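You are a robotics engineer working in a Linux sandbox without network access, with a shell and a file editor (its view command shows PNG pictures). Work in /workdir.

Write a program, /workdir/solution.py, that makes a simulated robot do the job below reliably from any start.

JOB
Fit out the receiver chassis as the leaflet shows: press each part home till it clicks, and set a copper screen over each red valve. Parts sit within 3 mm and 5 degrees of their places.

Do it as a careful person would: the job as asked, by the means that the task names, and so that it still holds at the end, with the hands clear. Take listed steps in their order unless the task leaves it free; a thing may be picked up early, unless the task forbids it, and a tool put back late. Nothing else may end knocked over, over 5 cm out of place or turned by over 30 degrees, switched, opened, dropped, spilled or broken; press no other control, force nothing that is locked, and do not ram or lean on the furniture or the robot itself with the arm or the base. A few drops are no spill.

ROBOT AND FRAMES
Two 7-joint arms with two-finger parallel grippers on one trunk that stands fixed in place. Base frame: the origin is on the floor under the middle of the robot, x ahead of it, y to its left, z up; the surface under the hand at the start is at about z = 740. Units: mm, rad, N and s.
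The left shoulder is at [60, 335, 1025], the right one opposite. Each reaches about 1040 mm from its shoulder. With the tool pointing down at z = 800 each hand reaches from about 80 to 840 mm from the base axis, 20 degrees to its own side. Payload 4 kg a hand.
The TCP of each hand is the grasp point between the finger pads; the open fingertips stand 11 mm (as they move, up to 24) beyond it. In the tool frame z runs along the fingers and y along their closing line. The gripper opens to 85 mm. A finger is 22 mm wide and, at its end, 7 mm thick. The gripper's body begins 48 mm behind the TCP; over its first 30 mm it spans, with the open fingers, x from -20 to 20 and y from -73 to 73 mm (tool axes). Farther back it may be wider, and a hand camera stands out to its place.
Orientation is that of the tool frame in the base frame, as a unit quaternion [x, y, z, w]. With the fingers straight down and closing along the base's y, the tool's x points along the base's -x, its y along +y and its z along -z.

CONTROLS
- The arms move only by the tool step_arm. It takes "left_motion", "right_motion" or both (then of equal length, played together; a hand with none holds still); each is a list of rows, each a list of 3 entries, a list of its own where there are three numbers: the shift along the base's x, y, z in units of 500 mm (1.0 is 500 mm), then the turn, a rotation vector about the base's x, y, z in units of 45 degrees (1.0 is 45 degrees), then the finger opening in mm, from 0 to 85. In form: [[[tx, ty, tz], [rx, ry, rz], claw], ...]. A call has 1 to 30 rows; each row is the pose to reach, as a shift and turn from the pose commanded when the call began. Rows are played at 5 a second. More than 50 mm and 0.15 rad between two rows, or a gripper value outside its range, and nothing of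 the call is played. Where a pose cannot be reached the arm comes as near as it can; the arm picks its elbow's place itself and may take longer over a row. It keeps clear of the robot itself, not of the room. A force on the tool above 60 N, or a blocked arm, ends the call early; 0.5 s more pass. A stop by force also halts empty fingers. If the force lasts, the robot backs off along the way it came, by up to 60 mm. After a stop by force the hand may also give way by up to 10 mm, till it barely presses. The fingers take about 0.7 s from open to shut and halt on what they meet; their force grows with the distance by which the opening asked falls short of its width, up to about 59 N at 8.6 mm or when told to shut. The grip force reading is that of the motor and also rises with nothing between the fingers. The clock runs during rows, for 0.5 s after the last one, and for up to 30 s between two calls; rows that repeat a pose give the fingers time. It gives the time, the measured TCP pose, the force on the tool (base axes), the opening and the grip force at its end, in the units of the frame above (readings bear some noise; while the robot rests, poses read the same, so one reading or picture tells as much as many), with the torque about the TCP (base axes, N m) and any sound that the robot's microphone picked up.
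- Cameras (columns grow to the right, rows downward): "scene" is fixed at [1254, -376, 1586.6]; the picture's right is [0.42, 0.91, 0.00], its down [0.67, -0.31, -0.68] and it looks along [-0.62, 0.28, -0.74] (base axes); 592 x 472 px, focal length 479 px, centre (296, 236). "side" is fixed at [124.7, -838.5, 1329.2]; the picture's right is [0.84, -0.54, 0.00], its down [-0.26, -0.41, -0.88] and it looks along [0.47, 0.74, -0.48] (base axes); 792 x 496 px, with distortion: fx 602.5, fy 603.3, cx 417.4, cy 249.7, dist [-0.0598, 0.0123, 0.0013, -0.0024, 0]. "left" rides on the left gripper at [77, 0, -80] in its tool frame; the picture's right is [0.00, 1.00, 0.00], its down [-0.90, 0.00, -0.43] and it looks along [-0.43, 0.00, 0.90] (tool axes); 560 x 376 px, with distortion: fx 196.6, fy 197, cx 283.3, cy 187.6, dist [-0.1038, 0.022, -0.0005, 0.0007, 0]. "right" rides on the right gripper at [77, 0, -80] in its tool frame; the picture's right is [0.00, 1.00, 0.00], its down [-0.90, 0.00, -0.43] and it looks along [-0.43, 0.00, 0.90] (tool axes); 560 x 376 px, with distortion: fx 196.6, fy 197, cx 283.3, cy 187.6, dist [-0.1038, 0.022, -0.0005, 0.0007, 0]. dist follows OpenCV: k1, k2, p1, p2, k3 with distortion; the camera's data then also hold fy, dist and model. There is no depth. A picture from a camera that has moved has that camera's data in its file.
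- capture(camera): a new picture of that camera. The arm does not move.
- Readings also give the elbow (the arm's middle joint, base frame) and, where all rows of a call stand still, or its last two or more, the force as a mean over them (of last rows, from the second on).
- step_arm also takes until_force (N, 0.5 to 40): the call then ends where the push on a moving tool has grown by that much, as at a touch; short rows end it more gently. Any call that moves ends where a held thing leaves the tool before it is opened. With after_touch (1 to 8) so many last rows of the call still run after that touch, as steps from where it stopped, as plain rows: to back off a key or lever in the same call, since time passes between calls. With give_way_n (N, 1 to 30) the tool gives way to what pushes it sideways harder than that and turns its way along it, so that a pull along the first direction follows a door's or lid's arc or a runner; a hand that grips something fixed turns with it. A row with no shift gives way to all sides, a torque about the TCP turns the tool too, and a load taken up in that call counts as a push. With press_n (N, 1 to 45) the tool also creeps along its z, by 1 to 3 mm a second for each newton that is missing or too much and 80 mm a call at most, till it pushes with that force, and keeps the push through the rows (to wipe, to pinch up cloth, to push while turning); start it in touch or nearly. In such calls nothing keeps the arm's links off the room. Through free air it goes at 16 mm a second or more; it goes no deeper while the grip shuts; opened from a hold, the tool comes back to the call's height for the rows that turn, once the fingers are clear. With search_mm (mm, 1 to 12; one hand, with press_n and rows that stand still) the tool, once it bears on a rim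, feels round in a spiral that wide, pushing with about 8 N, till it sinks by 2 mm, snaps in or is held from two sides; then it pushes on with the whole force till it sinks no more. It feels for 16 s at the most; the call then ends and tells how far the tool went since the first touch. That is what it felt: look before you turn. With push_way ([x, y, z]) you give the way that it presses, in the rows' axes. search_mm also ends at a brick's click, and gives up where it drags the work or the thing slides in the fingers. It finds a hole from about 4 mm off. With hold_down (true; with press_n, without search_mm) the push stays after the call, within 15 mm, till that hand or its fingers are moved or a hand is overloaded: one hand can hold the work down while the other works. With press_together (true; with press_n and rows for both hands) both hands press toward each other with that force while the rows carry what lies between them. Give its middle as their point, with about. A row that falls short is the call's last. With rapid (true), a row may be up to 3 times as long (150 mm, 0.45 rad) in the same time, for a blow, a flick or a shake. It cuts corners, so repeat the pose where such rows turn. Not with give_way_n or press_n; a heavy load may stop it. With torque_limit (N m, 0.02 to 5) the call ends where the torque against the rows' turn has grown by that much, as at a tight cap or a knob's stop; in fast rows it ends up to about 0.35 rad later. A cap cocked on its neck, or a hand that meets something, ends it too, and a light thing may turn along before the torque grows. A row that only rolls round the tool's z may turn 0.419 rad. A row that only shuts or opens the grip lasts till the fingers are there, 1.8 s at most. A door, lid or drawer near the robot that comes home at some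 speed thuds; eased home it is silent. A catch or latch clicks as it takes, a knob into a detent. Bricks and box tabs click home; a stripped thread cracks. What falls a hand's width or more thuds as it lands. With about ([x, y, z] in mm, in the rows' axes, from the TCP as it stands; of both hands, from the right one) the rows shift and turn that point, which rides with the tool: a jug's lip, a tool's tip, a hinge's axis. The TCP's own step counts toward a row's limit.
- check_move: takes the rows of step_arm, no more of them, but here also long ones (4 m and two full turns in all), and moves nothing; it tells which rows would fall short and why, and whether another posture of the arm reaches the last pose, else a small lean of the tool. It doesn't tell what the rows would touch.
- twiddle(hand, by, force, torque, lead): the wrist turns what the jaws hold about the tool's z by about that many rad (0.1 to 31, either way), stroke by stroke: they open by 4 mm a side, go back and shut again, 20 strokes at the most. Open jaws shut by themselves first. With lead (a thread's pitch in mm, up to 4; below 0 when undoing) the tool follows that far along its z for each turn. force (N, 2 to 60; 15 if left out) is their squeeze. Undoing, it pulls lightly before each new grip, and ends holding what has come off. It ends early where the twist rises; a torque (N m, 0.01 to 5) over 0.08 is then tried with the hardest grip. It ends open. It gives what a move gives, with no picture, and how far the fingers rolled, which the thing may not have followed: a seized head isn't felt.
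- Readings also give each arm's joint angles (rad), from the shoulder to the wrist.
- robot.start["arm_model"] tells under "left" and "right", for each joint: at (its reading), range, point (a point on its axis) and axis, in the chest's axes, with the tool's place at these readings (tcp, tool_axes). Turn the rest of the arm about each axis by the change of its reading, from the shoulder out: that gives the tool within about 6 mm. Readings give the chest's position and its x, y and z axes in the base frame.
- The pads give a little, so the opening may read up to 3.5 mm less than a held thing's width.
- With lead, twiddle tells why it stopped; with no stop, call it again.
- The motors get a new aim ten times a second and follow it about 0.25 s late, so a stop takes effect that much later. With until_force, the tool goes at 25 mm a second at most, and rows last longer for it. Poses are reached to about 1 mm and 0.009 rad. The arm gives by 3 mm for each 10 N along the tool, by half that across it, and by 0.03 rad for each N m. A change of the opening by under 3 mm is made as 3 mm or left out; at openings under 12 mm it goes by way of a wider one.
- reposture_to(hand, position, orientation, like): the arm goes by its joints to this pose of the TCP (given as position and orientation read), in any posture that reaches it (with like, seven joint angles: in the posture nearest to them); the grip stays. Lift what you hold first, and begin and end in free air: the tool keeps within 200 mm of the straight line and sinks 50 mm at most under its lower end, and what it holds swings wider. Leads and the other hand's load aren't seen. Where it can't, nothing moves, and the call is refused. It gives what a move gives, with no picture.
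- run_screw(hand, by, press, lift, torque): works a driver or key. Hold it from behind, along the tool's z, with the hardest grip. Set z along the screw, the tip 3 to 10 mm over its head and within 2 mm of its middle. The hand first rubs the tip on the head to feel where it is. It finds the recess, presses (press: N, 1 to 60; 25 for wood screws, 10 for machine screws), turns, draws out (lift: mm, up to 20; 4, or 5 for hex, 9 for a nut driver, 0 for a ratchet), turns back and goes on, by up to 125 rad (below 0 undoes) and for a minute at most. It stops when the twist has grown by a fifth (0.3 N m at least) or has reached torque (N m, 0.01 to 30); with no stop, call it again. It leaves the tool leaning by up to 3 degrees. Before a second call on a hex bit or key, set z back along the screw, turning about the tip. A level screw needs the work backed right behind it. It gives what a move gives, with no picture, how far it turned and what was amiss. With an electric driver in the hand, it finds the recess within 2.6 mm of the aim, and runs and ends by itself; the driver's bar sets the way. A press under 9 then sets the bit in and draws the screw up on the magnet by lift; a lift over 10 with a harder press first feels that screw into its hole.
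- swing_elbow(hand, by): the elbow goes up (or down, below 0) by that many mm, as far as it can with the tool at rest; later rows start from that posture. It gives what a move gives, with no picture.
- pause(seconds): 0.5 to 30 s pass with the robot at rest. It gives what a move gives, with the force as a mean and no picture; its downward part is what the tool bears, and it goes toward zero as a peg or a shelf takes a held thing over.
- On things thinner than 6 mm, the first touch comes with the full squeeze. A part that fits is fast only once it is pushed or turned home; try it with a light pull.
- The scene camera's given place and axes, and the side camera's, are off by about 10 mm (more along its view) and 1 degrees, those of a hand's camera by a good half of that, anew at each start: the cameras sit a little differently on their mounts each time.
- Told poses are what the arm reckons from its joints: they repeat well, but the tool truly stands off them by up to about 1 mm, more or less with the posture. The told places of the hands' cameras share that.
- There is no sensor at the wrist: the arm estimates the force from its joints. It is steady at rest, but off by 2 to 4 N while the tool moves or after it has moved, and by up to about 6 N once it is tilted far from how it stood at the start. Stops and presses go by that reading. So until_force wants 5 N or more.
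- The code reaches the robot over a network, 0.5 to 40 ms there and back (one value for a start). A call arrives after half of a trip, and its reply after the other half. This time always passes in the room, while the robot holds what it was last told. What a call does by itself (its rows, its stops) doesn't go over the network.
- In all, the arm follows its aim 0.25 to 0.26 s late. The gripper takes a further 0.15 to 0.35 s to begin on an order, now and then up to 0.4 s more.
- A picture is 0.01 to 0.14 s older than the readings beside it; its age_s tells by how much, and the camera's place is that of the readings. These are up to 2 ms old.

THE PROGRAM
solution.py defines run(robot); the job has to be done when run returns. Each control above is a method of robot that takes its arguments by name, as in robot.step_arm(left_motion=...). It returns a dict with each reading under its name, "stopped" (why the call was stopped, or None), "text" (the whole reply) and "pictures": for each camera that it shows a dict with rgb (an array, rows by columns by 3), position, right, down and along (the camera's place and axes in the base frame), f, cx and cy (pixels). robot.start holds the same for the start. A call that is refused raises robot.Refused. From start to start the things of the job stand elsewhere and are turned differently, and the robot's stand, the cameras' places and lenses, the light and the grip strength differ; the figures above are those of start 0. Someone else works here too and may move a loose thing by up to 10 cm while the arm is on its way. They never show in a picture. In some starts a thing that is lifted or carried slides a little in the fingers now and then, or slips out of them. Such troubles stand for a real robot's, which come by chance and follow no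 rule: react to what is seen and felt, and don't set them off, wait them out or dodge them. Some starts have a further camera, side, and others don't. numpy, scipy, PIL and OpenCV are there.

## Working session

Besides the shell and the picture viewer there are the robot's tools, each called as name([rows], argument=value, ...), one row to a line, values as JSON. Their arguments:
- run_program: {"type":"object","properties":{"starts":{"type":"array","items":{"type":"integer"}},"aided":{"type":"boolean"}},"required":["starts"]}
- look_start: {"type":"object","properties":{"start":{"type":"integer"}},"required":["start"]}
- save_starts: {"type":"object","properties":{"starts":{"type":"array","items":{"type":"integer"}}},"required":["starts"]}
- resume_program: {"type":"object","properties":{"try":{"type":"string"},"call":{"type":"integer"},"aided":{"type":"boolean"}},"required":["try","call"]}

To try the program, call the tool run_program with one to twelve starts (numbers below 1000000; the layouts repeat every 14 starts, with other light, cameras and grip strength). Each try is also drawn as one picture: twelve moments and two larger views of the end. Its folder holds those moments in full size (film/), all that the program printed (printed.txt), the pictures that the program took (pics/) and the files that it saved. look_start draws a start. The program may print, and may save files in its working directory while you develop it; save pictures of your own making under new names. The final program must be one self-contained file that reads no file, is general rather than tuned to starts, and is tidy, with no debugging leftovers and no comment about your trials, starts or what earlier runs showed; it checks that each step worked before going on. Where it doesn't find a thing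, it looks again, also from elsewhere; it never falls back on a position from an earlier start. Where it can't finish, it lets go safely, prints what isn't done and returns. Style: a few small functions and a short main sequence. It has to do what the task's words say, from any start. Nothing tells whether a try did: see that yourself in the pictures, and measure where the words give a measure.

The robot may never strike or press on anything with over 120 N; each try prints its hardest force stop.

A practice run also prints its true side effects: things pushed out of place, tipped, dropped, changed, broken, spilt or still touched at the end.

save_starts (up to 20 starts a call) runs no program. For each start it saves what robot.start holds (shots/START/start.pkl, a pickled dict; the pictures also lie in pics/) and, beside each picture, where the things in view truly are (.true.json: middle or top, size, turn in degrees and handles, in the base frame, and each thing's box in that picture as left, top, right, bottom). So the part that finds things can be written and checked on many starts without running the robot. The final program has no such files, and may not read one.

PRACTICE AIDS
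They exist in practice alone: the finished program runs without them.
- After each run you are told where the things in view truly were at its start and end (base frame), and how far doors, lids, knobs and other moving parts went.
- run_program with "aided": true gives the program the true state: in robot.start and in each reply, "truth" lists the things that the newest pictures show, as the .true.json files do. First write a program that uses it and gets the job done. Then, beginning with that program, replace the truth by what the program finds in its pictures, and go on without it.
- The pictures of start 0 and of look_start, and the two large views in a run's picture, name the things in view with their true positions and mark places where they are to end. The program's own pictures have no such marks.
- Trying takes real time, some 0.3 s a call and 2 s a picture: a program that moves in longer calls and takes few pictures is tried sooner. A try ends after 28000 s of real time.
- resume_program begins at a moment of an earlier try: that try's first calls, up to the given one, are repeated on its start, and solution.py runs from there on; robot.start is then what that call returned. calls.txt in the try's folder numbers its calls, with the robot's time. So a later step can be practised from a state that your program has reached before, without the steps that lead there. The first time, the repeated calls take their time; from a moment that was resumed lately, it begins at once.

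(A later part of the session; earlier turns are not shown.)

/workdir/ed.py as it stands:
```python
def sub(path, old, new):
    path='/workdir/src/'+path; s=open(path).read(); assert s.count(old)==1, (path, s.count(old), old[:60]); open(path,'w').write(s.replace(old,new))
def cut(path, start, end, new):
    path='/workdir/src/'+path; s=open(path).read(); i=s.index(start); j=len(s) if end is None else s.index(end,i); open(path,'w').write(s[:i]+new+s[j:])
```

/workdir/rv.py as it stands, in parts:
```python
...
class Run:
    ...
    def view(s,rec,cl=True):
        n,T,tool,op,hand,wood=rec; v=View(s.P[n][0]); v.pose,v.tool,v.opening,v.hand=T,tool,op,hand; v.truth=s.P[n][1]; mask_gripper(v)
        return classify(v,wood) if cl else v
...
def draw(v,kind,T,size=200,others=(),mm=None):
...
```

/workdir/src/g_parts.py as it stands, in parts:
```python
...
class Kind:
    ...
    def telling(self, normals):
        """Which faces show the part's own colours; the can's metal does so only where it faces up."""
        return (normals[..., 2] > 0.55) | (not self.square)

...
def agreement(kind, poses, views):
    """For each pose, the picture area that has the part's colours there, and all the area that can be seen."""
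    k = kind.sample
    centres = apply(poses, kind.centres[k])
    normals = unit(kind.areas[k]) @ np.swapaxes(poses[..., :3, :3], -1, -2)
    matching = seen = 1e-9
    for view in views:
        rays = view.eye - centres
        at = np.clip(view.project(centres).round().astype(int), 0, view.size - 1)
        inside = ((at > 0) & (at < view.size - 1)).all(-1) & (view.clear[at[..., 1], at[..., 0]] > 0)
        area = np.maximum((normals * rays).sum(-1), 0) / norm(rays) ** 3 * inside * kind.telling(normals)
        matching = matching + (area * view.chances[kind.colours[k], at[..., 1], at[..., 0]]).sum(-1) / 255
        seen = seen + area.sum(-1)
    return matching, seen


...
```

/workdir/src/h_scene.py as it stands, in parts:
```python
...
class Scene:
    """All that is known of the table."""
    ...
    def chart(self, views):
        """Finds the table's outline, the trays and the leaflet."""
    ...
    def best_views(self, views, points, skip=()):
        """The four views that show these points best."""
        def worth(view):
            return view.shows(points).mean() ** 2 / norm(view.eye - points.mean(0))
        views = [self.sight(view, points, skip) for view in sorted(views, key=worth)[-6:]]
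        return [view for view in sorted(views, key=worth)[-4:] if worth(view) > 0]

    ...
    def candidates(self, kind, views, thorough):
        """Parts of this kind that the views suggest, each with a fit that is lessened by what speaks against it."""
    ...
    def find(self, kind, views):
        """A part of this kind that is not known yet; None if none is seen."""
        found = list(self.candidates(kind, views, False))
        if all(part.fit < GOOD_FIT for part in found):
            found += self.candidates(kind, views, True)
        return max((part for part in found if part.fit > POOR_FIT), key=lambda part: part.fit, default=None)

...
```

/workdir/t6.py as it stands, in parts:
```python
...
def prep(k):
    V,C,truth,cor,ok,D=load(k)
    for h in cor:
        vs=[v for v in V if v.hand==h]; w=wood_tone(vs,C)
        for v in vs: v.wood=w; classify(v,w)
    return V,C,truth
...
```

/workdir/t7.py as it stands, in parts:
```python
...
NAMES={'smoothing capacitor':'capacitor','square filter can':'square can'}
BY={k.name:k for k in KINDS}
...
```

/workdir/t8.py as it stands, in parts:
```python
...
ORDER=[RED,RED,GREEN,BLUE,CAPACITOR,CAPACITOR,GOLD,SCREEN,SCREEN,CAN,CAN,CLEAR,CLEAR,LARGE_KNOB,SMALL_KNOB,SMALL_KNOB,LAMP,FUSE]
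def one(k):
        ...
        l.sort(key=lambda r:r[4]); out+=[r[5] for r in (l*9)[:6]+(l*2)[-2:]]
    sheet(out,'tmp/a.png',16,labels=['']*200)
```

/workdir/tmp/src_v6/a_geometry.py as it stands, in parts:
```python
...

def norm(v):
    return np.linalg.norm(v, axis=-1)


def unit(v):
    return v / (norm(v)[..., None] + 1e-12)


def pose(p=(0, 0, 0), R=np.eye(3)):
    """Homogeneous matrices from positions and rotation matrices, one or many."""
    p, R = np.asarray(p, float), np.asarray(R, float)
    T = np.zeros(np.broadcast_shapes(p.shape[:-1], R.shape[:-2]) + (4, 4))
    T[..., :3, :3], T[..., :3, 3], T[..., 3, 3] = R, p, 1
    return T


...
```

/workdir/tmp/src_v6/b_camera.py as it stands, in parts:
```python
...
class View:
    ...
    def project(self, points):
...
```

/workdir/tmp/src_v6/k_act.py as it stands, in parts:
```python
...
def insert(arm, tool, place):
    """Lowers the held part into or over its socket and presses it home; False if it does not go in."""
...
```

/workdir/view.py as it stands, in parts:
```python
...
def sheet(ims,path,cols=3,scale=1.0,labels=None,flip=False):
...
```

```bash
cd /workdir && export OMP_NUM_THREADS=1 OPENBLAS_NUM_THREADS=1 && cp -r src tmp/src_v7 && python - <<'E'
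from ed import *
sub('a_geometry.py','''def norm(v):
    return np.linalg.norm(v, axis=-1)
''','''def dot(a, b):
    return np.einsum('...i,...i', a, b)


def norm(v):
    return np.sqrt(dot(v, v))
''')
cut('g_parts.py','''        rays = view.eye - centres
        at = np.clip''','''    return matching, seen''','''        rays, (u, v) = view.eye - centres, np.moveaxis(view.project(centres).round().astype(int), -1, 0)
        at = np.clip(v, 0, view.size[1] - 1), np.clip(u, 0, view.size[0] - 1)
        inside = (at[0] == v) & (at[1] == u) & (view.clear[at] > 0)
        area = np.maximum(dot(normals, unit(rays)), 0) / dot(rays, rays) * inside * kind.telling(normals)
        matching = matching + dot(area, view.chances[(kind.colours[k], *at)]) / 255
        seen = seen + area.sum(-1)
''')
E
grep -n "dot\b" src/*.py | head -20
sed -e "s#/workdir/src#/workdir/tmp/src_v6#" data.py > /tmp/data.py; mkdir -p /tmp/old && cp /tmp/data.py /tmp/old/ && cp t6.py t7.py t8.py view.py /tmp/old/
(cd /workdir && python - <<'E'
import sys; sys.path.insert(0,'/tmp/old')
import t8, h_scene; print(h_scene.__file__)
for k in (103,104): t8.one(k)
E
) & python - <<'E'
import t8
for k in (103,104): t8.one(k)
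E
wait
```

```text
src/a_geometry.py:12:def dot(a, b):
src/a_geometry.py:17:    return np.sqrt(dot(v, v))
src/g_parts.py:98:        area = np.maximum(dot(normals, unit(rays)), 0) / dot(rays, rays) * inside * kind.telling(normals)
src/g_parts.py:99:        matching = matching + dot(area, view.chances[(kind.colours[k], *at)]) / 255
103 1s 60s  [no small knob]
/workdir/tmp/src_v6/h_scene.py
103 2s 63s 
104 1s 56s  [clear valve 7mm 1deg q0.51]
104 1s 52s 
```

```bash
cd /workdir && export OMP_NUM_THREADS=1 OPENBLAS_NUM_THREADS=1 && cat > t52.py <<'E'
from t8 import *
k=int(sys.argv[1]); want=BY[sys.argv[2]]
V,C,truth=prep(k); S=Scene(C); S.chart(V); ims=[]
for kind in ORDER:
    if kind is want:
        ts=[t for t in truth if NAMES.get(t['name'],t['name'])==kind.name]
        print('truth',[(t['centre'],t['tilt']) for t in ts])
        for th in (False,True):
            for p in S.candidates(kind,V,th):
                t=min(ts,key=lambda t:norm(t['centre']-p.middle))
                print(th,p.middle,p.pose[:3,2],f'fit {p.fit:.2f} shown {p.shown:.2f} err',p.middle-t['centre'])
                if norm(p.middle-t['centre'])<20: ims+=[draw(v,kind,p.pose,200) for v in (S.best_views(V,p.corners,[p])*4)[-4:]]
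    p=S.find(kind,V)
    if p: S.parts.append(p)
    if kind is want and sum(q.kind is want for q in S.parts)==ORDER.count(want): break
sheet(ims[:32],'tmp/a.png',8,labels=['']*200)
E
python t52.py 104 'clear valve'
```

```text
truth [([822.0, 308.0, 756.0], 90), ([420.0, -197.0, 755.0], 89)]
False [ 424.57 -190.85  755.49] [ 0.7  -0.72 -0.  ] fit 0.49 shown 1.10 err [4.57 6.15 0.49]
False [821.01 308.28 755.58] [-0.88 -0.47 -0.  ] fit 0.73 shown 2.68 err [-0.99  0.28 -0.42]
False [816.68 307.97 755.64] [-0.91 -0.41 -0.  ] fit 0.51 shown 2.54 err [-5.32 -0.03 -0.36]
True [ 423.81 -192.62  755.47] [ 0.76 -0.65 -0.  ] fit 0.25 shown 1.06 err [3.81 4.38 0.47]
True [ 422.73 -193.67  755.48] [ 0.76 -0.65 -0.  ] fit 0.27 shown 1.04 err [2.73 3.33 0.48]
True [820.95 308.24 755.6 ] [-0.88 -0.47 -0.  ] fit 0.65 shown 2.69 err [-1.05  0.24 -0.4 ]
True [820.93 308.26 755.59] [-0.88 -0.47 -0.  ] fit 0.65 shown 2.69 err [-1.07  0.26 -0.41]
True [820.92 308.27 755.6 ] [-0.88 -0.47 -0.  ] fit 0.66 shown 2.47 err [-1.08  0.27 -0.4 ]
True [825.   310.17 755.57] [-0.88 -0.47  0.  ] fit 0.52 shown 2.42 err [ 3.    2.17 -0.43]
truth [([822.0, 308.0, 756.0], 90), ([420.0, -197.0, 755.0], 89)]
False [ 424.61 -191.32  755.48] [ 0.71 -0.7  -0.  ] fit 0.49 shown 1.09 err [4.61 5.68 0.48]
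False [466.24 348.83 765.37] [0.  1.  0.1] fit -0.21 shown 0.39 err [-355.76   40.83    9.37]
False [ 445.46 -206.25  786.01] [ 0. -0.  1.] fit 0.24 shown 1.70 err [25.46 -9.25 31.01]
False [466.01 360.66 763.53] [-0.05  1.   -0.  ] fit -0.23 shown 0.35 err [-355.99   52.66    7.53]
False [635.48 -18.07 799.58] [ 0.09  1.   -0.  ] fit 0.17 shown 1.00 err [215.48 178.93  44.58]
False [609.08 190.09 799.5 ] [-0.38 -0.93 -0.  ] fit 0.11 shown 1.16 err [-212.92 -117.91   43.5 ]
False [ 471.96 -167.01  794.  ] [ 0. -0.  1.] fit 0.09 shown 2.81 err [51.96 29.99 39.  ]
False [637.87 -10.59 799.54] [0.03 1.   0.  ] fit 0.26 shown 1.00 err [217.87 186.41  44.54]
False [467.4   -7.5  756.94] [-0.56 -0.82  0.09] fit 0.28 shown 2.66 err [ 47.4  189.5    1.94]
False [ 443.14 -217.87  786.01] [ 0. -0.  1.] fit 0.25 shown 1.61 err [ 23.14 -20.87  31.01]
True [ 424.43 -191.31  755.48] [ 0.71 -0.7  -0.  ] fit 0.23 shown 1.09 err [4.43 5.69 0.48]
True [ 421.1  -195.89  755.4 ] [ 0.85 -0.53  0.  ] fit 0.41 shown 0.99 err [1.1  1.11 0.4 ]
True [ 436.   -204.03  786.01] [-0.  0.  1.] fit 0.09 shown 1.30 err [16.   -7.03 31.01]
True [ 419.78 -195.17  755.44] [ 0.85 -0.53  0.  ] fit 0.13 shown 0.76 err [-0.22  1.83  0.44]
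True [465.94 348.41 765.58] [0.08 0.99 0.1 ] fit 0.13 shown 1.28 err [-356.06   40.41    9.58]
True [466.94 348.57 763.51] [0.05 1.   0.  ] fit 0.08 shown 1.31 err [-355.06   40.57    7.51]
True [467.79 341.62 764.97] [-0.    1.    0.09] fit 0.06 shown 1.17 err [-354.21   33.62    8.97]
True [466.57 344.75 763.49] [ 0.04  1.   -0.  ] fit 0.04 shown 1.23 err [-355.43   36.75    7.49]
True [470.82 344.27 794.  ] [-0. -0.  1.] fit -0.22 shown 0.90 err [-351.18   36.27   38.  ]
True [463.75 330.86 770.12] [ 0.14  0.96 -0.24] fit -0.32 shown 0.42 err [-358.25   22.86   14.12]
True [ 455.84 -220.69  755.49] [-0.76  0.65 -0.  ] fit 0.18 shown 2.16 err [ 35.84 -23.69   0.49]
True [ 484.17 -286.65  763.46] [ 0.2   0.98 -0.  ] fit 0.07 shown 1.51 err [ 64.17 -89.65   8.46]
True [470.46 341.69 793.99] [-0.  0.  1.] fit -0.02 shown 1.31 err [-351.54   33.69   37.99]
True [471.94 353.33 794.  ] [-0.  0. -1.] fit 0.08 shown 1.44 err [-350.06   45.33   38.  ]
True [ 475.83 -161.33  786.02] [ 0. -0.  1.] fit 0.02 shown 2.92 err [55.83 35.67 31.02]
True [ 458.7  -183.84  786.04] [-0.  0. -1.] fit 0.06 shown 2.61 err [38.7  13.16 31.04]
True [466.11  -5.49 755.49] [-0.63 -0.77  0.  ] fit 0.20 shown 2.84 err [ 46.11 191.51   0.49]
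True [473.07  -8.18 755.57] [-0.48 -0.88 -0.  ] fit 0.21 shown 2.38 err [ 53.07 188.82   0.57]
True [ 482.29 -315.82  786.01] [-0. -0.  1.] fit -0.01 shown 1.37 err [  62.29 -118.82   31.01]
True [ 481.78 -294.12  755.51] [ 0.23  0.97 -0.  ] fit 0.04 shown 1.34 err [ 61.78 -97.12   0.51]
```

```bash
cd /workdir && grep -h -B6 -A3 "blocked" runs/01[5-9]_*/log.txt runs/02*/log.txt 2>/dev/null | cut -c1-220 | head -150; ls runs | tail -12
```

```text
2134#995 everywhere; missing ['red valve', 'green coil', 'blue coil', 'square can']
2134#995 NO MOVE red valve []
2168#1010 everywhere; missing ['red valve', 'green coil', 'blue coil', 'square can']
2219#1027 everywhere; missing ['green coil', 'blue coil', 'square can']
2219#1027 red valve left detour [648.5 290.5 763.5] axis [7.5 6.6 0. ] angle -90.00 [-18.8   0.   51. ] 4.09
2256#1035   close [-0.8 -0.2 -0. ] 0.62 q 0.11 0.19 | true [ 27.3 -53.3  36.5] tilt 101
2259#1037   blocked [ 1.8 -2.1 12.6] [-0.3 -0.2  0.5]
2261#1038   MISHAP the fingers met something
2271#1047   looked 3 missing ['red valve', 'green coil', 'blue coil', 'square can']
2304#1062 everywhere; missing ['green coil', 'blue coil', 'square can']
2304#1062 red valve left fit [684.9 238.8 776.8] axis [5.7 5.2 6.4] angle 30.00 [-9.4  0.  71.6] 1.90
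2339#1069   close [0.5 1.3 0.1] 1.72 q 0.87 0.95 | true [-1.4 -9.1 22. ] tilt 101
2343#1071   blocked [ 3.1  7.4 16.9] [ 0.7  0.4 -2. ]
2344#1072   MISHAP the fingers met something
2356#1082   near: red valve [685.2 239.6 776.9] [5.8 5.  6.4] 0.00 | true [-6.2 -9.6 22.1] tilt 102
2356#1082   near: square can [671.1 247.3 764.1] [-10.    0.3  -0. ] 0.65 | true [-0.1  5.7 -3.1] tilt 91
--
2389#1097 everywhere; missing ['red valve', 'green coil', 'blue coil', 'square can']
2442#1114 everywhere; missing ['red valve', 'green coil', 'blue coil', 'square can']
2468#1123 everywhere; missing ['red valve', 'green coil', 'blue coil', 'square can']
2498#1134 everywhere; missing ['green coil', 'blue coil', 'square can']
2498#1134 red valve left fit [681.5 235.4 776.1] axis [4.9 6.2 6.1] angle -30.00 [-4.4  0.  76.6] 2.20
2523#1140   close [ 0.6 -1.1 -0.5] 2.62 q 0.64 0.84 | true [-3.1 -4.3 23.3] tilt 102
2527#1142   blocked [0.4 3.8 4.9] [1.1 3.1 0.4]
2528#1143   MISHAP the fingers met something
2540#1153   near: red valve [681.9 234.7 775.8] [4.6 6.5 6. ] 0.00 | true [-4.9 -4.7 23.2] tilt 102
2540#1153   near: square can [670.5 244.4 764. ] [-10.  -0.   0.] 0.49 | true [ 0.5  5.6 -4. ] tilt 90
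--
3057#1437   seat 1 tilt [0.4 0.1] q 0.58 | true [-0.6  0.3  0. ] tilt 0
3057#1437 NO MOVE small knob [array([ 665.5, -478. ,  754. ])]
3067#1443   near: small knob [ 604.2 -161.   762. ] [-9.7  2.5 -0. ] 0.58 | true [-0.2 13.  -8. ] tilt 90
3067#1443   looked 3 missing ['red valve', 'green coil', 'blue coil']
3067#1443 small knob left fit [ 604.2 -161.   762. ] axis [-9.7  2.5 -0. ] angle -60.00 [-15.8   0.   22. ] 6.90
3105#1455   close [-1.6 -2.3 -0. ] 4.35 q 0.40 0.57 | true [ 1.5 15.3 -8. ] tilt 90
3108#1457   blocked [-8.4 -1.7 14.7] [ 1.  -4.1 -0.7]
3109#1458   MISHAP the fingers met something
3130#1471   near: small knob [ 600.2 -144.9  762. ] [3.3 9.5 0. ] 0.55 | true [ 3.8 -0.1 -8. ] tilt 90
3130#1471   looked 3 missing ['red valve', 'green coil', 'blue coil']
--
3693#1719 everywhere; missing ['green coil', 'blue coil']
3710#1730 everywhere; missing ['green coil', 'blue coil']
3729#1741 everywhere; missing ['green coil', 'blue coil']
3729#1741 NO MOVE green coil []
3729#1741 red valve left fit [690.  235.6 779.6] axis [-1.2  6.7  7.3] angle -45.00 [-11.8   0.   72.8] 1.60
3741#1747   close [ 2.3 -2.4 -0.8] 3.13 q 0.65 0.56 | true [-14.2  -3.2  20.3] tilt 102
3744#1749   blocked [ 1.3  0.5 24.2] [-1.7  0.2  2.5]
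3746#1750   MISHAP the fingers met something
3754#1759   near: red valve [691.3 234.2 779.1] [-0.9  7.1  7. ] 0.00 | true [-12.3  -4.2  19.9] tilt 102
3754#1759   near: square can [671.  244.2 764. ] [-10.   0.  -0.] 0.50 | true [-1.   5.8 -4. ] tilt 90
3754#1759   looked 3 missing ['green coil', 'blue coil']
3789#1774 everywhere; missing ['green coil', 'blue coil', 'square can']
3789#1774 red valve left fit [680.5 236.2 776.9] axis [3.9 6.6 6.4] angle 30.00 [-9.4  0.  66.6] 1.60
3826#1781   close [-0.3  0.9  0.2] 1.28 q 0.81 0.95 | true [-1.2 -7.1 21.9] tilt 102
3830#1783   blocked [-0.7 13.3 21.1] [-0.4 -0.8  1.6]
3831#1784   MISHAP the fingers met something
3841#1794   near: red valve [680.3 236.8 777. ] [4.1 6.5 6.5] 0.00 | true [-1.3 -5.8 22. ] tilt 102
3841#1794   looked 3 missing ['green coil', 'blue coil', 'square can']
--
1478#772     bear 49  [-0.7  0.3  6.8] [-0.6  0.4 10.2] [-2.   1.3 -3. ] [-0.3 -0.8  0.2]
1479#773     bear 49  [-0.7  0.3  6.9] [-2.8  2.  16.8] [-2.8  1.9 -8. ] [-0.3 -0.8  0.2]
1480#774     bear 49  [-1.   0.4  7. ] [-1.   0.8 20.7] [ -4.2   2.7 -13. ] [-0.5 -1.3  0.2]
1481#775     bear 49  [-1.1  0.4  6.9] [-2.2  1.2 25.9] [ -4.9   3.2 -18. ] [-0.7 -1.6  0.1]
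1482#776     bear 49  [-1.2  0.5  6.9] [-3.5  1.6 31.7] [ -5.8   3.7 -23. ] [-0.7 -1.8  0.3]
1483#777     bear 49  [-1.4  0.5  6.9] [-2.9  2.1 37.2] [ -7.4   4.2 -28. ] [-0.9 -2.2  0.1]
1484#778 STOP step_arm stopped in row 2 (left hand): the arm was blocked; the commanded pose is now the measured one [0.415, 0.932, -0.517, 1.066, 0.686, 1.052, -0.998] [0.417, 0.927, -0.506, 1.073, 0.679, 1.044, -0.998]
1484#778     bear 49  [-0.5  0.8  7.3] [-2.9 -0.8  0.8] [-0.5  0.8  7.3] [-1.1 -2.3  0.1]
1485#779     bear 49  [-1.5  0.9  7.1] [-3.3 -0.4  5.4] [-2.1  1.2  2.3] [-1.2 -2.6  0.2]
1486#780     bear 49  [-2.   0.8  7. ] [-3.5  1.2 11.6] [-3.4  1.5 -2.7] [-1.2 -2.8  0.2]
1487#781     bear 49  [-2.2  0.9  6.9] [-3.1  1.7 17.1] [-4.7  1.8 -7.7] [-1.3 -3.1  0.2]
1488#782     bear 49  [-2.3  0.9  6.9] [-4.4  2.7 23.1] [ -5.6   2.2 -12.7] [-1.4 -3.4  0.2]
1489#783     bear 49  [-2.5  1.   6.9] [-1.3  1.5 27.2] [ -7.2   3.1 -17.7] [-1.6 -3.8  0.1]
1490#784     bear 49  [-2.5  1.   6.9] [-3.8  3.1 33.3] [ -7.2   3.4 -22.7] [-1.7 -3.9  0. ]
1491#785     bear 49  [-2.3  0.9  6.8] [-4.5  4.  38.9] [ -8.4   4.4 -27.7] [-1.8 -4.2  0.1]
1492#786 STOP step_arm stopped in row 2 (left hand): the arm was blocked; the commanded pose is now the measured one [0.419, 0.902, -0.487, 1.136, 0.695, 0.977, -1.035] [0.422, 0.892, -0.475, 1.152, 0.691, 0.958, -1.04] 
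1492#786     bear 49  [-1.7  1.3  7.2] [-2.6  0.7  1.4] [-1.7  1.3  7.2] [-2.1 -4.6  0.1]
1493#787     bear 0  [-1.8  0.8  7. ] [0.9 0.6 5.8] [-1.7  1.3  7.2] [-0.  -0.1  0.1]
1503#793   down  [-0.5  0.1  7. ] [ 0.2  0.7 -1.1] [-0.9 -0.7  3.7] 0.0
--
1505#795     bear 49  [-0.8  0.3  6.9] [-0.7  2.4 10. ] [-2.1  1.3 -3. ] [-0.  -0.4  0.1]
1506#796     bear 49  [-0.9  0.4  6.9] [-2.1  2.2 15.8] [-2.9  2.3 -8. ] [-0.2 -0.6  0.1]
1507#797     bear 49  [-1.2  0.3  7. ] [ 0.8  1.3 21.1] [ -3.9   3.1 -13. ] [-0.3 -1.1 -0. ]
1508#798     bear 49  [-1.2  0.3  6.9] [-1.9  2.9 27.2] [ -4.4   3.7 -18. ] [-0.5 -1.2  0.1]
1509#799     bear 49  [-1.4  0.4  6.9] [-1.4  2.1 31.8] [ -5.2   4.9 -23. ] [-0.7 -1.6  0. ]
1510#800     bear 49  [-1.5  0.5  6.9] [-1.8  3.1 37.1] [ -5.7   5.7 -28. ] [-0.9 -1.8 -0. ]
1511#801 STOP step_arm stopped in row 2 (left hand): the arm was blocked; the commanded pose is now the measured one [0.419, 0.932, -0.504, 1.061, 0.67, 1.054, -0.984] [0.421, 0.927, -0.496, 1.066, 0.661, 1.045, -0.981] 
1511#801     bear 49  [-0.1  0.9  7.4] [ 0.7  2.6 -1.5] [-0.1  0.9  7.4] [-1.  -1.9 -0.1]
1512#802     bear 49  [-1.4  1.1  7.1] [-0.6  3.1  4.4] [-1.1  1.8  2.4] [-1.1 -2.3 -0.1]
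1513#803     bear 49  [-1.5  1.2  7. ] [-2.   3.6 10.9] [-1.6  2.8 -2.6] [-1.3 -2.4 -0.2]
1514#804     bear 49  [-1.6  1.3  7. ] [-1.9  2.4 16.2] [-2.3  4.  -7.6] [-1.5 -2.7 -0.3]
1515#805     bear 49  [-1.7  1.4  7. ] [-3.1  3.  21.5] [ -2.9   4.6 -12.6] [-1.6 -3.  -0.3]
1516#806     bear 49  [-1.8  1.4  6.9] [-2.5  3.3 27.1] [ -4.1   5.5 -17.6] [-1.7 -3.2 -0.3]
1517#807     bear 49  [-1.9  1.4  6.9] [-3.2  3.8 32.4] [ -4.9   6.5 -22.6] [-1.8 -3.5 -0.4]
1518#808     bear 49  [-2.2  1.7  6.7] [-3.3  2.8 37. ] [ -6.    7.7 -27.6] [-2.2 -3.8 -0.4]
1519#809 STOP step_arm stopped in row 2 (left hand): the arm was blocked; the commanded pose is now the measured one [0.415, 0.901, -0.48, 1.136, 0.677, 0.97, -1.012] [0.419, 0.894, -0.469, 1.141, 0.672, 0.962, -1.012] [
1519#809     bear 49  [-0.8  1.6  7.4] [-0.6  1.8 -0.2] [-0.8  1.6  7.4] [-2.2 -4.1 -0.5]
1520#810     bear 0  [-1.1  1.3  7.1] [0.2 0.9 4.7] [-0.8  1.6  7.4] [-0.   0.1  0.1]
1523#812   MISHAP the part did not click
--
678#349   close [-2.  -0.1 -1.9] 11.83 q 0.66 0.72 | true [ 1.5 -9.5 -0. ] tilt 90
678#349   MISHAP no room for the fingers
686#357   near: small knob [616.1 138.8 762.2] [ 5.9 -1.6 -7.9] 0.51 | true [ 0.9  2.2 -8.2] tilt 90
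686#357   looked 3 missing []
686#357 small knob left detour [616.1 138.8 762.2] axis [ 5.9 -1.6 -7.9] angle 120.00 [-15.8   0.   -9.5] 19.59
706#364   close [-0.9 -0.2  0. ] 0.28 q 0.51 0.88 | true [ 1.8  2.4 -8.2] tilt 90
709#366   blocked [10.7 25.4 33. ] [ 0.6 -0.9  1. ]
709#367   MISHAP the fingers met something
721#376   near: small knob [615.6 140.2 760.8] [ 3.7 -1.1 -9.2] 0.62 | true [ 1.4  0.8 -6.8] tilt 90
721#376   looked 3 missing []
721#376 small knob left detour [615.6 140.2 760.8] axis [ 3.7 -1.1 -9.2] angle -120.00 [-15.8   0.   -9.5] 18.03
742#381   close [ 1.1  0.9 -1.8] 22.67 q 0.72 0.86 | true [ 0.3 -0.1 -5. ] tilt 90
743#382 SHORT left hand out of reach, approached as far as the arm can: row 2 (row 2: joint 4, 6 at its end (1 is at the shoulder); short by 6.0 mm and 0.122 rad)
746#383   blocked [-5.1  9.5 10.8] [1.4 0.6 1.6]
747#384 SHORT left hand out of reach, approached as far as the arm can: row 2 (row 2: the arm is stretched; short by 10.0 mm and 0.07 rad)
747#384   MISHAP the fingers met something
759#393   near: small knob [616.8 138.6 759. ] [ -0.   0. -10.] 0.66 | true [ 0.2  2.4 -5. ] tilt 90
--
2127#1040   MISHAP test drop
2129#1042   near: green coil [642.1 145.5 832.2] [-2.8 -3.5  8.9] 0.00 | true [  9.9 316.5 -77.2] tilt 90
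2129#1042   looked 0 missing ['square can']
2148#1058 everywhere; missing ['square can']
2148#1058 green coil left detour [661.6 151.8 754.9] axis [-10.   -0.4   0. ] angle -90.00 [-21.4   0.   41.5] 8.53
2187#1063   close [ 1.  -0.1  0.1] 0.22 q 0.77 0.76 | true [-0.5 -0.7 -0. ] tilt 90
2191#1065   blocked [-0.1  4.6 16.9] [2.3 0.5 3.6]
2192#1066   MISHAP the fingers met something
2200#1073   near: green coil [661.6 151.3 755. ] [-10.   -0.3   0. ] 0.83 | true [ 0.4 -0.3  0. ] tilt 90
2200#1073   looked 2 missing ['square can']
2200#1073 green coil left detour [661.6 151.3 755. ] axis [-10.   -0.3   0. ] angle -90.00 [-21.4   0.   21.5] 8.79
2226#1078   close [0.8 0.4 0. ] 0.08 q 0.78 0.84 | true [-0.4 -0.6 -0. ] tilt 90
2230#1080   blocked [ 0.3  4.8 16.6] [2.  0.  3.6]
2231#1081   MISHAP the fingers met something
2239#1088   near: green coil [661.5 151.4 755. ] [-10.   -0.3   0. ] 0.81 | true [ 0.5 -0.4  0. ] tilt 90
2239#1088   looked 2 missing ['square can']
2239#1088 green coil left detour [661.5 151.4 755. ] axis [-10.   -0.3   0. ] angle -90.00 [-21.4   0.   31.5] 8.75
2264#1093   close [1.1 0.1 0.1] 0.22 q 0.82 0.82 | true [-0.6 -0.5 -0. ] tilt 90
2267#1095   blocked [-0.7  4.8 16.8] [0.9 0.5 2.7]
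2268#1096   MISHAP the fingers met something
2276#1103   near: green coil [661.7 151.5 755. ] [-10.   -0.2   0. ] 0.81 | true [ 0.3 -0.5  0. ] tilt 90
2276#1103   looked 2 missing ['square can']
2276#1103 green coil left detour [661.7 151.5 755. ] axis [-10.   -0.2   0. ] angle 90.00 [-21.4   0.   31.5] 9.04
2307#1108   close [-0.2 -0.  -0. ] 0.06 q 0.82 0.84 | true [ 0.4 -0.4  0. ] tilt 90
2310#1110   blocked [ 0.3  4.9 16.9] [1.  1.  3.9]
2312#1111   MISHAP the fingers met something
2321#1118   near: green coil [661.6 151.6 755. ] [-10.   -0.3   0. ] 0.83 | true [ 0.4 -0.6  0. ] tilt 90
2321#1118   looked 2 missing ['square can']
2321#1118 green coil left detour [661.6 151.6 755. ] axis [-10.   -0.3   0. ] angle -90.00 [-21.4   0.   36.5] 8.22
2351#1123   close [ 0.8 -0.   0.1] 0.48 q 0.81 0.79 | true [-0.5 -0.6 -0. ] tilt 90
2355#1125   blocked [ 0.   5.2 16.4] [-0.3  0.2  3.5]
2356#1126   MISHAP the fingers met something
2364#1133   near: green coil [661.6 151.5 755. ] [-10.   -0.3   0. ] 0.83 | true [ 0.4 -0.5  0. ] tilt 90
2364#1133   looked 2 missing ['square can']
016_start123
017_start123
019_start126
019_start127
019_start128
019_start138
020_start200
021_start200
022_start129
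022_start131
022_start132
022_start133
```

```bash
cd /workdir && grep -c blocked runs/022*/log.txt; for f in runs/022*/log.txt; do echo $f; grep -B3 -A1 "  blocked" $f | cut -c1-200 | head -60; done; grep -n "" runs/020_start200/printed.txt | head -30; grep -n "until_force\|stopped" runs/020_start200/calls.txt | head -5
```

```text
runs/022_start129/log.txt:0
runs/022_start131/log.txt:6
runs/022_start132/log.txt:4
runs/022_start133/log.txt:9
runs/022_start129/log.txt
runs/022_start131/log.txt
2219#1027 everywhere; missing ['green coil', 'blue coil', 'square can']
2219#1027 red valve left detour [648.5 290.5 763.5] axis [7.5 6.6 0. ] angle -90.00 [-18.8   0.   51. ] 4.09
2256#1035   close [-0.8 -0.2 -0. ] 0.62 q 0.11 0.19 | true [ 27.3 -53.3  36.5] tilt 101
2259#1037   blocked [ 1.8 -2.1 12.6] [-0.3 -0.2  0.5]
2261#1038   MISHAP the fingers met something
--
2304#1062 everywhere; missing ['green coil', 'blue coil', 'square can']
2304#1062 red valve left fit [684.9 238.8 776.8] axis [5.7 5.2 6.4] angle 30.00 [-9.4  0.  71.6] 1.90
2339#1069   close [0.5 1.3 0.1] 1.72 q 0.87 0.95 | true [-1.4 -9.1 22. ] tilt 101
2343#1071   blocked [ 3.1  7.4 16.9] [ 0.7  0.4 -2. ]
2344#1072   MISHAP the fingers met something
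--
2498#1134 everywhere; missing ['green coil', 'blue coil', 'square can']
2498#1134 red valve left fit [681.5 235.4 776.1] axis [4.9 6.2 6.1] angle -30.00 [-4.4  0.  76.6] 2.20
2523#1140   close [ 0.6 -1.1 -0.5] 2.62 q 0.64 0.84 | true [-3.1 -4.3 23.3] tilt 102
2527#1142   blocked [0.4 3.8 4.9] [1.1 3.1 0.4]
2528#1143   MISHAP the fingers met something
--
3067#1443   looked 3 missing ['red valve', 'green coil', 'blue coil']
3067#1443 small knob left fit [ 604.2 -161.   762. ] axis [-9.7  2.5 -0. ] angle -60.00 [-15.8   0.   22. ] 6.90
3105#1455   close [-1.6 -2.3 -0. ] 4.35 q 0.40 0.57 | true [ 1.5 15.3 -8. ] tilt 90
3108#1457   blocked [-8.4 -1.7 14.7] [ 1.  -4.1 -0.7]
3109#1458   MISHAP the fingers met something
--
3729#1741 NO MOVE green coil []
3729#1741 red valve left fit [690.  235.6 779.6] axis [-1.2  6.7  7.3] angle -45.00 [-11.8   0.   72.8] 1.60
3741#1747   close [ 2.3 -2.4 -0.8] 3.13 q 0.65 0.56 | true [-14.2  -3.2  20.3] tilt 102
3744#1749   blocked [ 1.3  0.5 24.2] [-1.7  0.2  2.5]
3746#1750   MISHAP the fingers met something
--
3789#1774 everywhere; missing ['green coil', 'blue coil', 'square can']
3789#1774 red valve left fit [680.5 236.2 776.9] axis [3.9 6.6 6.4] angle 30.00 [-9.4  0.  66.6] 1.60
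3826#1781   close [-0.3  0.9  0.2] 1.28 q 0.81 0.95 | true [-1.2 -7.1 21.9] tilt 102
3830#1783   blocked [-0.7 13.3 21.1] [-0.4 -0.8  1.6]
3831#1784   MISHAP the fingers met something
runs/022_start132/log.txt
runs/022_start133/log.txt
686#357   looked 3 missing []
686#357 small knob left detour [616.1 138.8 762.2] axis [ 5.9 -1.6 -7.9] angle 120.00 [-15.8   0.   -9.5] 19.59
706#364   close [-0.9 -0.2  0. ] 0.28 q 0.51 0.88 | true [ 1.8  2.4 -8.2] tilt 90
709#366   blocked [10.7 25.4 33. ] [ 0.6 -0.9  1. ]
709#367   MISHAP the fingers met something
--
721#376 small knob left detour [615.6 140.2 760.8] axis [ 3.7 -1.1 -9.2] angle -120.00 [-15.8   0.   -9.5] 18.03
742#381   close [ 1.1  0.9 -1.8] 22.67 q 0.72 0.86 | true [ 0.3 -0.1 -5. ] tilt 90
743#382 SHORT left hand out of reach, approached as far as the arm can: row 2 (row 2: joint 4, 6 at its end (1 is at the shoulder); short by 6.0 mm and 0.122 rad)
746#383   blocked [-5.1  9.5 10.8] [1.4 0.6 1.6]
747#384 SHORT left hand out of reach, approached as far as the arm can: row 2 (row 2: the arm is stretched; short by 10.0 mm and 0.07 rad)
--
2148#1058 everywhere; missing ['square can']
2148#1058 green coil left detour [661.6 151.8 754.9] axis [-10.   -0.4   0. ] angle -90.00 [-21.4   0.   41.5] 8.53
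2187#1063   close [ 1.  -0.1  0.1] 0.22 q 0.77 0.76 | true [-0.5 -0.7 -0. ] tilt 90
2191#1065   blocked [-0.1  4.6 16.9] [2.3 0.5 3.6]
2192#1066   MISHAP the fingers met something
--
2200#1073   looked 2 missing ['square can']
2200#1073 green coil left detour [661.6 151.3 755. ] axis [-10.   -0.3   0. ] angle -90.00 [-21.4   0.   21.5] 8.79
2226#1078   close [0.8 0.4 0. ] 0.08 q 0.78 0.84 | true [-0.4 -0.6 -0. ] tilt 90
2230#1080   blocked [ 0.3  4.8 16.6] [2.  0.  3.6]
2231#1081   MISHAP the fingers met something
--
2239#1088   looked 2 missing ['square can']
2239#1088 green coil left detour [661.5 151.4 755. ] axis [-10.   -0.3   0. ] angle -90.00 [-21.4   0.   31.5] 8.75
2264#1093   close [1.1 0.1 0.1] 0.22 q 0.82 0.82 | true [-0.6 -0.5 -0. ] tilt 90
2267#1095   blocked [-0.7  4.8 16.8] [0.9 0.5 2.7]
2268#1096   MISHAP the fingers met something
--
2276#1103   looked 2 missing ['square can']
2276#1103 green coil left detour [661.7 151.5 755. ] axis [-10.   -0.2   0. ] angle 90.00 [-21.4   0.   31.5] 9.04
2307#1108   close [-0.2 -0.  -0. ] 0.06 q 0.82 0.84 | true [ 0.4 -0.4  0. ] tilt 90
2310#1110   blocked [ 0.3  4.9 16.9] [1.  1.  3.9]
2312#1111   MISHAP the fingers met something
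--
2321#1118   looked 2 missing ['square can']
2321#1118 green coil left detour [661.6 151.6 755. ] axis [-10.   -0.3   0. ] angle -90.00 [-21.4   0.   36.5] 8.22
2351#1123   close [ 0.8 -0.   0.1] 0.48 q 0.81 0.79 | true [-0.5 -0.6 -0. ] tilt 90
2355#1125   blocked [ 0.   5.2 16.4] [-0.3  0.2  3.5]
2356#1126   MISHAP the fingers met something
--
2364#1133   looked 2 missing ['square can']
2364#1133 green coil left detour [661.6 151.5 755. ] axis [-10.   -0.3   0. ] angle -90.00 [-21.4   0.   26.5] 8.80
2393#1138   close [ 0.7 -0.1  0. ] 0.01 q 0.82 0.82 | true [-0.3 -0.4 -0. ] tilt 90
2396#1140   blocked [ 0.1  5.4 16.5] [1.7 0.3 4.2]
2398#1141   MISHAP the fingers met something
--
2406#1148   looked 2 missing ['square can']
2406#1148 green coil left detour [661.5 151.3 755. ] axis [-10.   -0.4   0. ] angle 90.00 [-21.4   0.   26.5] 9.22
2433#1153   close [ 0.3  0.3 -0. ] 0.43 q 0.87 0.89 | true [ 0.2 -0.6  0. ] tilt 90
2436#1155   blocked [-0.2  5.4 16.7] [1.  0.1 3.1]
2438#1156   MISHAP the fingers met something
1:large knob: the fingers did not close on the part
2:lamp: the part is not where it was
3:lamp: the fingers met something
4:lamp: the fingers met something
5:lamp: the fingers met something
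6:lamp: the fingers met something
7:capacitor: the part slipped or met something
8:green coil: the part slipped or met something
9:All parts are fitted.
```

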